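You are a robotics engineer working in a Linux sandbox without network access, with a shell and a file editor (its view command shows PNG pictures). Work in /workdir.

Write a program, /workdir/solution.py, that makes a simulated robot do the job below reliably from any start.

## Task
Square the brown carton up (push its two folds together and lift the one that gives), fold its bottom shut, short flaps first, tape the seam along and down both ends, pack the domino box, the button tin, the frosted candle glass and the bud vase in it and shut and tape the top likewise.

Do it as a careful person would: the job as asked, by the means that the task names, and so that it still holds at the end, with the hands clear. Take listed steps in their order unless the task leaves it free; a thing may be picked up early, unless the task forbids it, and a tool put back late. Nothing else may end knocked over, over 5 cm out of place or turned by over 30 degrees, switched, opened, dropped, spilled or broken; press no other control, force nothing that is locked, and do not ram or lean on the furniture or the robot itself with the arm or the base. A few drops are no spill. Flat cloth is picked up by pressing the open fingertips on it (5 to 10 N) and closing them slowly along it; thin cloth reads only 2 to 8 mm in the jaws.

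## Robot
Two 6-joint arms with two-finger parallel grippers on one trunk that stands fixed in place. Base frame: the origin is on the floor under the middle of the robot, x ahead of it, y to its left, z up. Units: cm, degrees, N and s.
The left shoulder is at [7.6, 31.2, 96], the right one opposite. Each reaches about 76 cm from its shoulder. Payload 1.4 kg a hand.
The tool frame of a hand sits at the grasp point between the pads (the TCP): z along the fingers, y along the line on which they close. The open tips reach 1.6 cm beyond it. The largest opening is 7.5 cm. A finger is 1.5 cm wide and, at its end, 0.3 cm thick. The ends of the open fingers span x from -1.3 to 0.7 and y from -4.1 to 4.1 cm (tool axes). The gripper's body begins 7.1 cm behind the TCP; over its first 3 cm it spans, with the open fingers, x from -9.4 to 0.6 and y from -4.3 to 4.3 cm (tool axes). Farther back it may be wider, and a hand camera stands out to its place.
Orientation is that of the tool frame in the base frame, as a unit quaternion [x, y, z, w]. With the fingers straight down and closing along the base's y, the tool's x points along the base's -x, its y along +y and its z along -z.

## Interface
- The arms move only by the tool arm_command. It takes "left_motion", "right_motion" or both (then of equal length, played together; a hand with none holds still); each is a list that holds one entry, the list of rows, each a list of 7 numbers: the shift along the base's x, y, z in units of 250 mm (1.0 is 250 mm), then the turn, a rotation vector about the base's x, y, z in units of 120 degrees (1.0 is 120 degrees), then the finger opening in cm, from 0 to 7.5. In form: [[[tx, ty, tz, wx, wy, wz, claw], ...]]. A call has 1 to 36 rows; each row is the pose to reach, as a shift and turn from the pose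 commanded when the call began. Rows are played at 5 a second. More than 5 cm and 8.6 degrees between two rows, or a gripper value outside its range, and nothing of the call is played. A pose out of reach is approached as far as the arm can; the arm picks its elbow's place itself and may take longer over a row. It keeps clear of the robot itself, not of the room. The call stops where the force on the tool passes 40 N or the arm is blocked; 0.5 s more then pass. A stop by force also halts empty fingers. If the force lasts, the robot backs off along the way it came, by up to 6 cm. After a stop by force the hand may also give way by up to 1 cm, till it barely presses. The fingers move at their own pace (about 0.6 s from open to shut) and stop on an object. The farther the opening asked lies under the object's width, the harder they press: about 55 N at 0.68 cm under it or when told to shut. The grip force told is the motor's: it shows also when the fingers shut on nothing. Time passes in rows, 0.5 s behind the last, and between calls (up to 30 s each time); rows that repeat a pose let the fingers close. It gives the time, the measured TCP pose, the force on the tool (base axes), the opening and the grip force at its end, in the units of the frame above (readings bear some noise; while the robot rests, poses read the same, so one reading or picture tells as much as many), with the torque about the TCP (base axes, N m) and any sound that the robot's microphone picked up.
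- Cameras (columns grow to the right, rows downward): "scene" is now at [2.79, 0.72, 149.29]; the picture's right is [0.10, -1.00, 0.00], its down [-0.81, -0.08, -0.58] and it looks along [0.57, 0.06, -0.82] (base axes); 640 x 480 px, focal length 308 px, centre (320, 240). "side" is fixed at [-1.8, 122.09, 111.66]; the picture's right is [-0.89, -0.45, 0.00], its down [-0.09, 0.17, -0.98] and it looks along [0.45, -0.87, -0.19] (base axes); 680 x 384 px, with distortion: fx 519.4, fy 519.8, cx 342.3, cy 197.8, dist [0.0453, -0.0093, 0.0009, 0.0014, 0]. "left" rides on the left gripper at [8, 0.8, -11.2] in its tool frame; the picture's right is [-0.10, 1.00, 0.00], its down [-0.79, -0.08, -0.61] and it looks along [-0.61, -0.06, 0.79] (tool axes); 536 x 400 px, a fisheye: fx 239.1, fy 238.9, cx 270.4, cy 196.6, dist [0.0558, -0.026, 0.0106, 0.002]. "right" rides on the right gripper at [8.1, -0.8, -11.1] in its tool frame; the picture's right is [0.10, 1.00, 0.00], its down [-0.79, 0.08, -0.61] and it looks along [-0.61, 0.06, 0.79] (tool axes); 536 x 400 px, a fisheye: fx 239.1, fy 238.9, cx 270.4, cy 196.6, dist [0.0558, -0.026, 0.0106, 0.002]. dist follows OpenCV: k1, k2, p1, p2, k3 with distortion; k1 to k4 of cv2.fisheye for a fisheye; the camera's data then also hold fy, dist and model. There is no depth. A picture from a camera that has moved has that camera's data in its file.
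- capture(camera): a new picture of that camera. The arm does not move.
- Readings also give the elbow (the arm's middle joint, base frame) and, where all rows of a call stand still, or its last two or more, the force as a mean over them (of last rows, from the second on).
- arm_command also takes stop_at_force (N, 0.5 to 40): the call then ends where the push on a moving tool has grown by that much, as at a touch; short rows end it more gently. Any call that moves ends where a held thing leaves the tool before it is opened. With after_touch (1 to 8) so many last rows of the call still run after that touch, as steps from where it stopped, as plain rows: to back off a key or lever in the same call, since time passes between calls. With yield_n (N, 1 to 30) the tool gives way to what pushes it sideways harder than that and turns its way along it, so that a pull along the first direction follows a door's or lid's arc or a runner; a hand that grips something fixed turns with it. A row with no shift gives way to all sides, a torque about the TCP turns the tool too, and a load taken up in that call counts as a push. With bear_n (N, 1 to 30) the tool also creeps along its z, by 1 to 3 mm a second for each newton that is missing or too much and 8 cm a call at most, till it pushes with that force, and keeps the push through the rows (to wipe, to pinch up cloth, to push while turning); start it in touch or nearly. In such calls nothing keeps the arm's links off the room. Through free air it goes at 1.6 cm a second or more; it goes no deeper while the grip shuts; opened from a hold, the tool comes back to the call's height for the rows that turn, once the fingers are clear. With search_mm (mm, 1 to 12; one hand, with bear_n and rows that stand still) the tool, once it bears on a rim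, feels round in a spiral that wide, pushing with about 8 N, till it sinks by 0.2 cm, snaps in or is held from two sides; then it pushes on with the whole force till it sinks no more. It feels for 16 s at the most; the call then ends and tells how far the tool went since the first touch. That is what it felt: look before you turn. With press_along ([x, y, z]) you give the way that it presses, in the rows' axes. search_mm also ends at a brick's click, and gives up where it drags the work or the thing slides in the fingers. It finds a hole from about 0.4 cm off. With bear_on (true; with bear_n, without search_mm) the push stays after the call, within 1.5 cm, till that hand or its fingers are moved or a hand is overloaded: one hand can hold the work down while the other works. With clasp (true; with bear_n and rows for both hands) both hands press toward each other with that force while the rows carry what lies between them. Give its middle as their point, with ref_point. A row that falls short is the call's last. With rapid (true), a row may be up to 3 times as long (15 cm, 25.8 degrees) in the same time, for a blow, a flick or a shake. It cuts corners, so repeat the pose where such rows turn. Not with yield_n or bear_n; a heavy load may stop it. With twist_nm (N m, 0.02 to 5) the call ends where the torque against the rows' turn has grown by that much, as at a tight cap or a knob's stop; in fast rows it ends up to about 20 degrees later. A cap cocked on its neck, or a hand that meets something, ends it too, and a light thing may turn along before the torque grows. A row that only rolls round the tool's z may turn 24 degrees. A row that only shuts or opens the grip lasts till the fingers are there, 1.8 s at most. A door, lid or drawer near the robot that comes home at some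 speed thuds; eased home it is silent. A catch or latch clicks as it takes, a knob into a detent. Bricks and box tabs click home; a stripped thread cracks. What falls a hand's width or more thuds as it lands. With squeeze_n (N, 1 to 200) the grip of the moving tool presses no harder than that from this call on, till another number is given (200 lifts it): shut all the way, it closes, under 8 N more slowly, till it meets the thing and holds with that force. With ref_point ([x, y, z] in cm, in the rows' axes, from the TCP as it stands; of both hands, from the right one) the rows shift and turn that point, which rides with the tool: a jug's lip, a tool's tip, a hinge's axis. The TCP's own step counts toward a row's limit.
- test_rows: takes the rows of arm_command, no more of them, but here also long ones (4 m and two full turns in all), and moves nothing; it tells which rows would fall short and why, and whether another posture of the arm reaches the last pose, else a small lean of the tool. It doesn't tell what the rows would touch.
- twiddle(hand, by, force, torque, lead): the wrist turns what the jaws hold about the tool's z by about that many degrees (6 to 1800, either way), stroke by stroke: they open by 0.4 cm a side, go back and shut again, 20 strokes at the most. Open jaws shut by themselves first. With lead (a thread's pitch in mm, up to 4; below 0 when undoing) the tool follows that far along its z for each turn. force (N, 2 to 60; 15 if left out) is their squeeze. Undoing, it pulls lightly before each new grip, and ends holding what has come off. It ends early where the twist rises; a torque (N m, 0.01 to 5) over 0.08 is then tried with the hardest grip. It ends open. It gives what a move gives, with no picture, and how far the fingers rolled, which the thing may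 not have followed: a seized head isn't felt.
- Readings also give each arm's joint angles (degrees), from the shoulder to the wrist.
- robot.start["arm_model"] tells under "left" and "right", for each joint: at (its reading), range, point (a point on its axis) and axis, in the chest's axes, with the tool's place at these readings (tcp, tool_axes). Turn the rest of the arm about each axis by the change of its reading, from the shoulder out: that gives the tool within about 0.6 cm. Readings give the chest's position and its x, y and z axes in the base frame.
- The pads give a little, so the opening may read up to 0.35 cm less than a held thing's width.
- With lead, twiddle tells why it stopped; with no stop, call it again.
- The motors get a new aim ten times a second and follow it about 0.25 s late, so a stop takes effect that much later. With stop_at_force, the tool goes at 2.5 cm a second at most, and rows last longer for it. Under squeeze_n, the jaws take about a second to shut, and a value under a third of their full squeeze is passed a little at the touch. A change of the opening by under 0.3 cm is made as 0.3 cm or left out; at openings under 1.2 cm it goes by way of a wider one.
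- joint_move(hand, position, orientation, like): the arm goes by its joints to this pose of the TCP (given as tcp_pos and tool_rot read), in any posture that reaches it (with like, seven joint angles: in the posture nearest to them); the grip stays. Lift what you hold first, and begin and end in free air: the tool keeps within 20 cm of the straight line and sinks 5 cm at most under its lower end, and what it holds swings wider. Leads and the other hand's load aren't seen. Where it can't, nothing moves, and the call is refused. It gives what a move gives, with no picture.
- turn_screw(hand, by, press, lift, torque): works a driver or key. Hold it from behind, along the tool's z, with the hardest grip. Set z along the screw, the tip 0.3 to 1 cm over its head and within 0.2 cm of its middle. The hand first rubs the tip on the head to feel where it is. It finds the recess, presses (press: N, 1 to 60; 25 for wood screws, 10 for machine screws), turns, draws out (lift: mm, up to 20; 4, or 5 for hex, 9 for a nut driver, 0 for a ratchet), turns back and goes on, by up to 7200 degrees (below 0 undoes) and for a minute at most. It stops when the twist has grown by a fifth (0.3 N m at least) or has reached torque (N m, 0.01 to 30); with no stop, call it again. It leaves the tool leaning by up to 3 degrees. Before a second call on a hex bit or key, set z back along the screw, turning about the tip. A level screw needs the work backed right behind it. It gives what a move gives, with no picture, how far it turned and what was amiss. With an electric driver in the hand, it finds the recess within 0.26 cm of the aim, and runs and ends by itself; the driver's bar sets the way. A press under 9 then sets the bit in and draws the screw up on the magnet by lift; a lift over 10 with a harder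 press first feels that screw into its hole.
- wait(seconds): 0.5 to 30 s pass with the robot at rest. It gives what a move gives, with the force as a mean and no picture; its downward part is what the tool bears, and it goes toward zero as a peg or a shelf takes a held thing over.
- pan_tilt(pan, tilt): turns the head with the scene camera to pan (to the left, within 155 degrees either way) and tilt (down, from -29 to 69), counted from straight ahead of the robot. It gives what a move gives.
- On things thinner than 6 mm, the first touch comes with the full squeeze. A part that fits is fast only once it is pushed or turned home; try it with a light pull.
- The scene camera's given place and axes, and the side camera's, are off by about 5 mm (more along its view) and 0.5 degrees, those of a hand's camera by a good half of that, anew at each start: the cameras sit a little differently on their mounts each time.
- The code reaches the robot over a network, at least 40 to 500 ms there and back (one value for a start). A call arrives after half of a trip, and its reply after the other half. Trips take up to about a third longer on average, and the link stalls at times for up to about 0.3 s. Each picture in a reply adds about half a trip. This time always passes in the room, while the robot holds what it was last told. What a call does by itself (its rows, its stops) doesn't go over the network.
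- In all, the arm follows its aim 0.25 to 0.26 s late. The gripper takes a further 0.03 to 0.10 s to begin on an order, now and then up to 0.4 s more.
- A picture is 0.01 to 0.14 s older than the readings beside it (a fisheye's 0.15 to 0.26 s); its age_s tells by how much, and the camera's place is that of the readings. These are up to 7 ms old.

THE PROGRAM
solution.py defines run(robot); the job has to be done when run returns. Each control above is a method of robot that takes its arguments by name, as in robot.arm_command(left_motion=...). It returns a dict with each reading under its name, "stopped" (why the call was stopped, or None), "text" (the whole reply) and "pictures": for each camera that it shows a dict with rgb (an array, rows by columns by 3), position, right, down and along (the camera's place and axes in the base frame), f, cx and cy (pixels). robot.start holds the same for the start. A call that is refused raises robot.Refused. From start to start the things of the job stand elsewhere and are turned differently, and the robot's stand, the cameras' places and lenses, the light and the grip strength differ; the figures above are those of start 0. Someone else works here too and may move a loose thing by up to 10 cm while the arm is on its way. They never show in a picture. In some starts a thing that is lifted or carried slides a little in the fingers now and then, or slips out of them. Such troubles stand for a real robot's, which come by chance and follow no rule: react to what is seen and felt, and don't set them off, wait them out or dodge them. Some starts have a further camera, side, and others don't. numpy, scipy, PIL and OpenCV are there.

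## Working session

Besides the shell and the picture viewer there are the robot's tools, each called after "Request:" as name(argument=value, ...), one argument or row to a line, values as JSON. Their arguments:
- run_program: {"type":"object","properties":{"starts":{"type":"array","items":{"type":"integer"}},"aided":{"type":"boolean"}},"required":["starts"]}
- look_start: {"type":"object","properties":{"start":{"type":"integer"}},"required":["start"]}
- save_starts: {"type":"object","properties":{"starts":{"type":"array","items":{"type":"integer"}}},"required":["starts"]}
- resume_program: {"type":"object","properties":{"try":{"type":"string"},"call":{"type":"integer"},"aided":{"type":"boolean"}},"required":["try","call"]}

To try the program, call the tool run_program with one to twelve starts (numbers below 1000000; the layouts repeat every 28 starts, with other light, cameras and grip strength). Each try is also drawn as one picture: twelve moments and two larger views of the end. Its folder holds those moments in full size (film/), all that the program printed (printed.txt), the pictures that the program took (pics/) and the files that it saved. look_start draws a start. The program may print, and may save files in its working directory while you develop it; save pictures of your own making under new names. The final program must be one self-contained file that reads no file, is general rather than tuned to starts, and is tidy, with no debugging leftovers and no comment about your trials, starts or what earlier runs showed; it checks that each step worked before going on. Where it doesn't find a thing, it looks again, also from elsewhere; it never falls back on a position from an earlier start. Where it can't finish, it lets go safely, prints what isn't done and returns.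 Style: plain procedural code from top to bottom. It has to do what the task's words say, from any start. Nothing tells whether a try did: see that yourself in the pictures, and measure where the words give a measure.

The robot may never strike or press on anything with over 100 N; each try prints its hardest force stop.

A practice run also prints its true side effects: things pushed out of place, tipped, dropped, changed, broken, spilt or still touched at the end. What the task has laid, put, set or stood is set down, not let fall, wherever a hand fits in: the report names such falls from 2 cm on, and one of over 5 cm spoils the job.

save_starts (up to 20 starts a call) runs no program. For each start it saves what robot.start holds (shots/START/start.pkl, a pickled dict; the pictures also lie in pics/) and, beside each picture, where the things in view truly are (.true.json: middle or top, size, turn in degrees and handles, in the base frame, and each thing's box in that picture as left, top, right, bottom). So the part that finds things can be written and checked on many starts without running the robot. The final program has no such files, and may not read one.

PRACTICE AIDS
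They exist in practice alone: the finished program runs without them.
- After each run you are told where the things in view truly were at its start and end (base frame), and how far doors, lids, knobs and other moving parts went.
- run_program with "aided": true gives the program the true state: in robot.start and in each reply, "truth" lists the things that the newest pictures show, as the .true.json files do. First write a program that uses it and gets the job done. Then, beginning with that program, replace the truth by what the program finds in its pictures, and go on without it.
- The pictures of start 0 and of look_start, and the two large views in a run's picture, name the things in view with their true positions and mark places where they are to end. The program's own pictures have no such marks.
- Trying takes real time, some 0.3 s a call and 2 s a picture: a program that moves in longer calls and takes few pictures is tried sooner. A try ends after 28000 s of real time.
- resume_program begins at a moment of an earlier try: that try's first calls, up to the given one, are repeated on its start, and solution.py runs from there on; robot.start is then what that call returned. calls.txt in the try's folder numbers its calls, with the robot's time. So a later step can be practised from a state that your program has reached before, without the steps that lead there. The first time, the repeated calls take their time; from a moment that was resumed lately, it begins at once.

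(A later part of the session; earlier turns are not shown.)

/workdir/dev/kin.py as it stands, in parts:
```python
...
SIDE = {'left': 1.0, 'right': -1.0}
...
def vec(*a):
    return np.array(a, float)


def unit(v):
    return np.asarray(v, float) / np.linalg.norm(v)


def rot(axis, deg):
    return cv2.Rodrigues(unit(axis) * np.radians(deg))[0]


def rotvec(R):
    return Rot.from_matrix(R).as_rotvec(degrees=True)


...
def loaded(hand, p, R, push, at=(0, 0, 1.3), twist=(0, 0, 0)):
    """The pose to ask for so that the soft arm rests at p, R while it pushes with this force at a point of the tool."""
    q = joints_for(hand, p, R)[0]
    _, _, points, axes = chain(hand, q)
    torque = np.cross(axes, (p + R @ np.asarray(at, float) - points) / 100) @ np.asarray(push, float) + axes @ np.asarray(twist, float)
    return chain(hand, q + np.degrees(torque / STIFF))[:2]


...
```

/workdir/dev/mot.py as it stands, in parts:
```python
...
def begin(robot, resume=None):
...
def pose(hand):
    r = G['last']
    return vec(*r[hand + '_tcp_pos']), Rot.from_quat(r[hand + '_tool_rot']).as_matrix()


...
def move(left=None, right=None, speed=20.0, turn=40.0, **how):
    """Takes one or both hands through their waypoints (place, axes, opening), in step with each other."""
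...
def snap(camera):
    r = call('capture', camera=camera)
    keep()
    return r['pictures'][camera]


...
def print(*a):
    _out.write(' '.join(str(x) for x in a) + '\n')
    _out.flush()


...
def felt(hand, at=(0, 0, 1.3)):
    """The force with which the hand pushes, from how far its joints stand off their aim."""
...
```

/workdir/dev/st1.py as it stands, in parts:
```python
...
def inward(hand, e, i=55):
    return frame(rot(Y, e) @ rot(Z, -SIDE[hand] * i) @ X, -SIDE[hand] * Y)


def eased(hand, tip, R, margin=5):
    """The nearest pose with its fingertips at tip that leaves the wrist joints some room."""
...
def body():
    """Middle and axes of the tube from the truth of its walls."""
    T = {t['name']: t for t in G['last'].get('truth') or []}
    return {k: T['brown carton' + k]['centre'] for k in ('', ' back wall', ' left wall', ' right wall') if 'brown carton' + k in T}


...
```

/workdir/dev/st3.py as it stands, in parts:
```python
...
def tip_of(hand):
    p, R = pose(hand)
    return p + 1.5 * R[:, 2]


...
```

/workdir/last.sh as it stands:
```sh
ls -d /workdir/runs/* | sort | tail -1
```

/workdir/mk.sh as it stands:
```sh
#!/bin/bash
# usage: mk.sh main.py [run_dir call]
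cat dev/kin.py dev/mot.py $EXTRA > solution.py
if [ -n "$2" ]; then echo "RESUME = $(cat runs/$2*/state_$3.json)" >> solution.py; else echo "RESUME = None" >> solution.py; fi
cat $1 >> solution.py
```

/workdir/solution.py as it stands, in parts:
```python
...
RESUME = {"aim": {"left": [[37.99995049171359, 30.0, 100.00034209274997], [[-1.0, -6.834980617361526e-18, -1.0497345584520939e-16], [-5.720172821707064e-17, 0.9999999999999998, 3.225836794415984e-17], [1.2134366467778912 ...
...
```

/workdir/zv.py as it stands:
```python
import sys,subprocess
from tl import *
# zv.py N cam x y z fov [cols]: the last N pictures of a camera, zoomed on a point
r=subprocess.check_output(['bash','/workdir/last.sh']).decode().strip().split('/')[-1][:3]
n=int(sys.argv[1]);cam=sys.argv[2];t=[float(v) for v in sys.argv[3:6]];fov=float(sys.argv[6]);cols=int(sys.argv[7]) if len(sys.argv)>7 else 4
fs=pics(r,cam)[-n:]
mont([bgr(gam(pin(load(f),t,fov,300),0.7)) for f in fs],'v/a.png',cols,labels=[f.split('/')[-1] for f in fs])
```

```bash
cd /workdir && ./lg 42 150 | grep -v "^#17[2-5]" | sed "s/ wall'//g"; ./py zv.py 4 scene 48 -3 88 50 4
```

```text
{'': [47.0, -8.9, 86.6], ' back: [51.1, 5.9, 86.6], ' left: [38.2, 1.4, 86.6]}
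{'': [47.0, -9.0, 86.7], ' back: [51.1, 5.8, 86.7], ' left: [38.2, 1.3, 86.8]}
#176 t=308.3 | L p[50.6 7.7 94] e[2.5 2.6 -0.8] r[1 -1 6] F[3 9 -2] g4.96/0 | R p[45.8 -10.3 94] e[1.2 -2.2 -1.6] r[-1 2 -5] F[-1 -7 -4] g5.00/0 
{'': [47.3, -9.1, 93.2], ' back: [51.0, 5.8, 93.1], ' left: [38.3, 1.0, 93.1]}
#177 t=311.0 | L p[47.9 3.7 96.2] e[-0.1 0.1 -1.2] r[-0 0 -1] F[0 -0 -2] g4.96/0 | R p[48.2 -9.7 97.4] e[-0 -0 0.3] r[-1 -1 -1] F[-5 1 1] g5.00/0 
{'': [46.2, -12.1, 86.6], ' back: [45.7, 3.3, 86.6], ' left: [34.8, -4.8, 86.6]}
#178 t=313.9 | L p[49.6 3.4 94.5] e[0.2 -0.2 1.1] r[-0 -2 0] F[-7 -0 0] g4.96/0 | R p[50 -9.4 94.6] e[0.2 0.1 1.5] r[1 -2 -0] F[-7 1 2] g5.00/0 
{'': [46.1, -12.0, 86.6], ' back: [45.6, 3.3, 86.6], ' left: [34.7, -4.8, 86.6]}
#180 t=316.4 | L p[51 3.6 94.3] e[1.5 0 7.6] r[-10 -6 1] F[-2 3 12] g4.90/0 | R p[51.4 -9.6 94.5] e[1.6 0 8] r[9 -6 -3] F[-3 -3 15] g4.93/0 
{'': [47.2, -12.0, 87.5], ' back: [46.7, 3.3, 87.5], ' left: [35.8, -4.8, 88.4]}
#181 t=318.8 | L p[50.6 8.8 87.4] e[0.3 -0.4 0.6] r[-1 -0 1] F[-1 0 -0] g4.96/0 | R p[51.8 -15.1 93.3] e[1.4 0.1 6.5] r[9 -5 -4] F[-5 -2 9] g4.96/0 
{'': [47.7, -15.0, 86.3], ' back: [47.1, 0.0, 89.4], ' left: [36.2, -8.0, 87.9]}
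#182 t=320.2 | L p[50.1 13.8 99.1] e[0.1 -0.4 -0.8] r[-1 1 0] F[0 0 -1] g4.96/0 | R p[50.3 -20.2 99.2] e[0.3 -0 -0.7] r[1 2 -1] F[1 -0 -2] g5.00/0 
{'': [47.4, -10.0, 86.6], ' back: [46.9, 5.4, 86.6], ' left: [36.0, -2.7, 86.6]}
 wall 89.6 bot FBLR 90 90 90 90 top - 1 0 - C [47.4, -10.0, 86.6] 2.0 90 I [47.1, -2.3, 91.1] 2.0
{'': [47.4, -10.0, 86.6], ' back: [46.9, 5.4, 86.6], ' left: [36.0, -2.7, 86.6]} 2.0
#184 t=324.1 | L p[35.6 29.4 99.7] e[0.6 -0.6 -0.3] r[-1 0 2] F[4 0 1] g5.95/0 
OUT OF REACH right -1 [81 9 176 -82 125 -69]
#185 t=331.9 | R p[24.4 -3.5 89.1] e[0.1 0.2 -0.7] r[0 2 0] F[1 2 -2] g7.51/0 
#186 t=333.1 | R p[21.3 -6.9 93.4] e[-0.1 0.7 -0.6] r[0 1 3] F[0 1 -3] g7.51/0 
OUT OF REACH right -2 [93 16 176 -90 151 -74]
#187 t=334.3 | R p[21.5 -7.6 91.6] e[0 0 0] r[0 0 0] F[-1 0 3] g7.51/0 ["right hand out of reach, approached as far as the arm can: row 3 (row 3: the 
 wall 89.6 bot FBLR 90 90 90 90 top - 5 0 - C [42.5, 6.0, 86.6] 1.0 90 I [42.3, 13.7, 91.1] 1.0
#188 t=338.3 | R p[21.5 -7.6 91.6] e[0 0 -0] r[1 0 -0] F[-0 -0 2] g0.00/31 
 wall 89.6 bot FBLR 90 90 90 90 top - 5 0 - C [42.5, 6.0, 86.6] 1.0 90 I [42.3, 13.7, 91.1] 1.0
#189 t=339.8 | R p[26.6 -3.5 93.4] e[0 -0.8 0.1] r[1 -0 -2] F[-1 -1 -4] g0.00/30 
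{'': [42.5, 6.0, 86.6], ' back: [42.2, 21.4, 86.6], ' left: [31.2, 13.4, 86.6]}
#190 t=342.4 | R p[36.1 -6.6 100.1] e[0.2 0.1 0.5] r[1 -2 -0] F[-3 -3 -1] g0.00/30 
{'': [42.5, 6.0, 86.6], ' back: [42.2, 21.4, 86.6], ' left: [31.2, 13.4, 86.6]}
#192 t=345.1 | R p[43.2 -15.3 94.6] e[-0.8 -0.7 -0.4] r[-1 0 -0] F[-4 -2 -1] g0.00/30 
{'': [42.5, 6.0, 86.6], ' back: [42.2, 21.4, 86.6], ' left: [31.2, 13.4, 86.6]}
#193 t=347.5 | R p[43.9 -14.4 89.1] e[-0.1 -0 0.7] r[2 0 -1] F[1 -0 2] g0.00/30 
{'': [42.5, 6.0, 86.6], ' back: [42.2, 21.4, 86.6], ' left: [31.2, 13.4, 86.6]}
 wall 89.6 bot FBLR 90 90 90 90 top -5 5 - - C [42.5, 6.0, 86.6] 1.0 90 I [42.3, 13.7, 91.1] 1.0
#194 t=349.1 | R p[44.1 -14.3 89.2] e[0.1 0.1 0.8] r[2 -1 -0] F[1 -1 2] g4.01/0 
#195 t=350.4 | R p[44.2 -14.2 95.4] e[0.2 0.1 -0.9] r[1 -0 -0] F[0 -0 -2] g4.01/0 
 wall 89.6 bot FBLR 90 90 90 90 top -5 5 - - C [42.5, 6.0, 86.6] 1.0 90 I [42.3, 13.7, 91.1] 1.0
```

View /workdir/v/a.png

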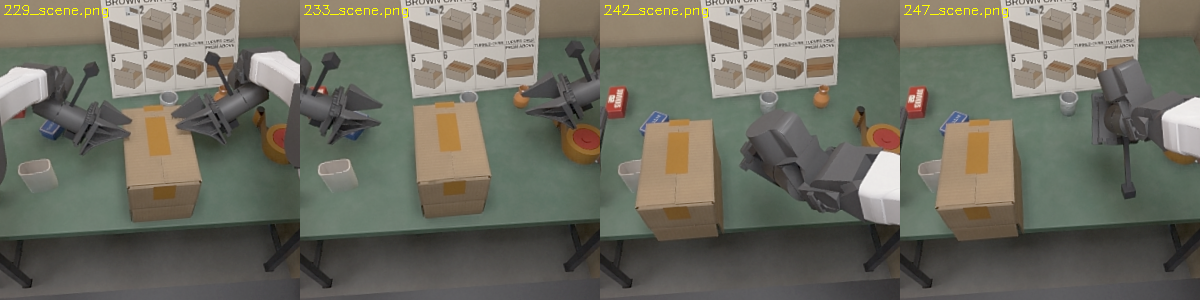

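```bash
cd /workdir && cat > dev/main.py <<'EOF'
def run(robot):
    begin(robot, RESUME)
    snap('scene')
    c = vec(49.05, -1.5, 93.8)
    def hands(at, yaw, turned, gap, push):
        Q = rot(Z, yaw)
        return {h: (*loaded(h, *eased(h, at + s * gap * Q[:, 1], Q @ inward(h, 22 + turned)), -s * push * Q[:, 1] + 0.06 * push * Z), 5) for h, s in SIDE.items()}
    def report(tag):
        b = body()
        m = (vec(*b['']) + b[' back wall']) / 2
        y = unit(vec(*b[' back wall']) - b[''])
        x = unit(m - b[' left wall'])
        Q = np.column_stack([x, y, np.cross(x, y)])
        tips = [(Q.T @ (tip_of(h) + s * 2.6 * pose(h)[1][:, 1] - m)).round(1) for h in SIDE for s in (1, -1)]
        print('REP', tag, m.round(1), rotvec(Q).round(0), *tips, felt('left').round(0), felt('right').round(0))
        return m[2] > 88
    report('start')
    for t in (8, 16, 24, 32, 45, 60, 75, 90):
        s = hands(c, -15, t, 8.2, 10)
        move(**s, speed=8, turn=25)
        if not report(t): break
    snap('scene')
EOF
EXTRA="dev/st1.py dev/st2.py dev/st3.py dev/gun0.py dev/st4.py" ./mk.sh dev/main.py 076 176
```

```text
(no output)
```

Request:
resume_program(
  try="076_start30",
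  call=176,
  aided=true,
)

```text
start 30: the program ran to its end; ended at 310 s after 4 calls; force stops 0; side effects: sold carton is still touched; sold carton back is still touched; picture: runs/077_start30/film.png
truly, at the start (base frame, cm): brown carton middle [45.9, 0.6, 74.2], turned -94.0 degrees; domino box middle [76.9, 38.0, 75.7], turned -177.0 degrees; brown carton inside top [41.4, 0.9, 81.8], turned -94.0 degrees; button tin middle [66.2, 24.9, 75.7], turned 152.0 degrees; frosted candle glass middle [71.4, -9.8, 77.2], turned 155.0 degrees; bud vase middle [73.3, -26.9, 77.6], turned -66.0 degrees; brown carton back bottom flap middle [35.9, -13.7, 75.1], turned to 0.0 degrees (shut 90.0, open 0.0); brown carton front bottom flap middle [37.0, 1.2, 74.2], turned to 0.0 degrees (shut 90.0, open 0.0); brown carton left bottom flap middle [37.6, 4.7, 74.8], turned to 0.0 degrees (shut 90.0, open 0.0); short shaker middle [42.5, 40.0, 76.7], turned -101.0 degrees; brown carton back wall middle [44.7, -14.4, 75.1], turned to 178.0 degrees (shut 90.0, open 0.0); brown carton left wall middle [46.1, 4.1, 74.8], turned to 2.0 degrees (shut 90.0, open 0.0); tall shaker middle [46.5, 26.0, 78.7], turned -81.0 degrees; brown carton back top flap middle [53.6, -15.0, 75.1], turned to 0.0 degrees (shut 90.0, open 0.0); brown carton front top flap middle [54.7, -0.1, 74.2], turned to 0.0 degrees (shut 90.0, open 0.0); brown carton left top flap middle [54.6, 3.4, 74.8], turned to 0.0 degrees (shut 90.0, open 0.0)
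truly, at the end (base frame, cm): brown carton middle [45.1, -8.7, 86.6], turned -14.0 degrees; domino box middle [76.9, 38.0, 75.7], turned -177.0 degrees; brown carton inside top [47.0, -1.2, 91.1], turned -14.0 degrees; button tin middle [66.2, 24.9, 75.7], turned 152.0 degrees; frosted candle glass middle [71.4, -9.8, 77.2], turned 155.0 degrees; bud vase middle [73.3, -26.9, 77.6], turned -66.0 degrees; brown carton front bottom flap middle [46.0, -5.0, 91.7], turned to 90.2 degrees (shut 90.0, open 0.0); brown carton back bottom flap middle [47.9, 2.5, 91.7], turned to 90.3 degrees (shut 90.0, open 0.0); brown carton back wall middle [48.8, 6.2, 86.7], turned to 90.2 degrees (shut 90.0, open 0.0); brown carton right bottom flap middle [54.1, -3.0, 91.3], turned to 90.0 degrees (shut 90.0, open 0.0); brown carton left bottom flap middle [39.8, 0.5, 91.3], turned to 90.0 degrees (shut 90.0, open 0.0); brown carton front top flap middle [45.1, -8.6, 77.8], turned to 1.2 degrees (shut 90.0, open 0.0); brown carton back top flap middle [48.8, 6.2, 77.8], turned to 1.0 degrees (shut 90.0, open 0.0); brown carton left wall middle [36.1, 1.5, 86.7], turned to 89.8 degrees (shut 90.0, open 0.0); brown carton left top flap middle [36.1, 1.5, 78.2], turned to 0.0 degrees (shut 90.0, open 0.0); tall shaker middle [46.5, 26.0, 78.7], turned -81.0 degrees
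truly, parts that move: brown carton back bottom flap turns from 90 (shut) to 0 (open) degrees: 0 at the start, 0 to 90.3 on the way, 90.3 at the end; brown carton front bottom flap turns from 90 (shut) to 0 (open) degrees: 0 at the start, 0 to 90.2 on the way, 90.2 at the end; brown carton left bottom flap turns from 90 (shut) to 0 (open) degrees: 0 at the start, 0 to 90 on the way, 90 at the end; brown carton back wall turns from 90 (shut) to 0 (open) degrees: 178 at the start, 90.2 to 178 on the way, 90.2 at the end; brown carton left wall turns from 90 (shut) to 0 (open) degrees: 2 at the start, 2 to 89.8 on the way, 89.8 at the end; brown carton back top flap turns from 90 (shut) to 0 (open) degrees: 0 at the start, 0 to 1 on the way, 1 at the end; brown carton front top flap turns from 90 (shut) to 0 (open) degrees: 0 at the start, 0 to 1.2 on the way, 1.2 at the end; brown carton left top flap turns from 90 (shut) to 0 (open) degrees: 0 at the start, 0 to 0 on the way, 0 at the end
```

```bash
cd /workdir && ./lg 42 190 | grep -E "REP|OUT"
```

```text
REP start [49.2 -1.6 93.2] [-0 -0 -14] [-1 8.2 -1.8] [0.9 8.2 3] [0.5 -8 2.9] [-1.4 -7.9 -1.9] [-3 -9 -0] [3 9 0]
REP 8 [49 -1.8 92.1] [2 8 -12] [-1.1 8.1 -1.7] [1 8.1 3.1] [-0.2 -8 3.8] [-2.1 -7.9 -1.1] [-2 -9 1] [3 11 0]
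REP 16 [47 -1.2 86.6] [0 0 -14] [0.3 8.1 4.6] [3.4 8.1 8.7] [3.1 -7.8 8.9] [0.1 -7.8 4.7] [-2 -9 -0] [2 8 1]
```

```bash
cd /workdir; ls dev; wc -l dev/*.py
```

```text
cam.py
e1.py
e10.py
e11.py
e12.py
e13.py
e14.py
e15.py
e2.py
e3.py
e4.py
e5.py
e6.py
e7.py
e8.py
e9.py
gun0.py
kin.py
main.py
map1.py
map2.py
map3.py
mot.py
q1.py
q2.py
st1.py
st2.py
st3.py
st4.py
   40 dev/cam.py
   20 dev/e1.py
   28 dev/e10.py
    9 dev/e11.py
   22 dev/e12.py
   15 dev/e13.py
   31 dev/e14.py
    7 dev/e15.py
   41 dev/e2.py
   11 dev/e3.py
   30 dev/e4.py
   32 dev/e5.py
   24 dev/e6.py
   18 dev/e7.py
   21 dev/e8.py
    6 dev/e9.py
   79 dev/gun0.py
  102 dev/kin.py
   22 dev/main.py
   24 dev/map1.py
   33 dev/map2.py
   22 dev/map3.py
  221 dev/mot.py
   12 dev/q1.py
   22 dev/q2.py
  112 dev/st1.py
   73 dev/st2.py
   52 dev/st3.py
   44 dev/st4.py
 1173 total
```

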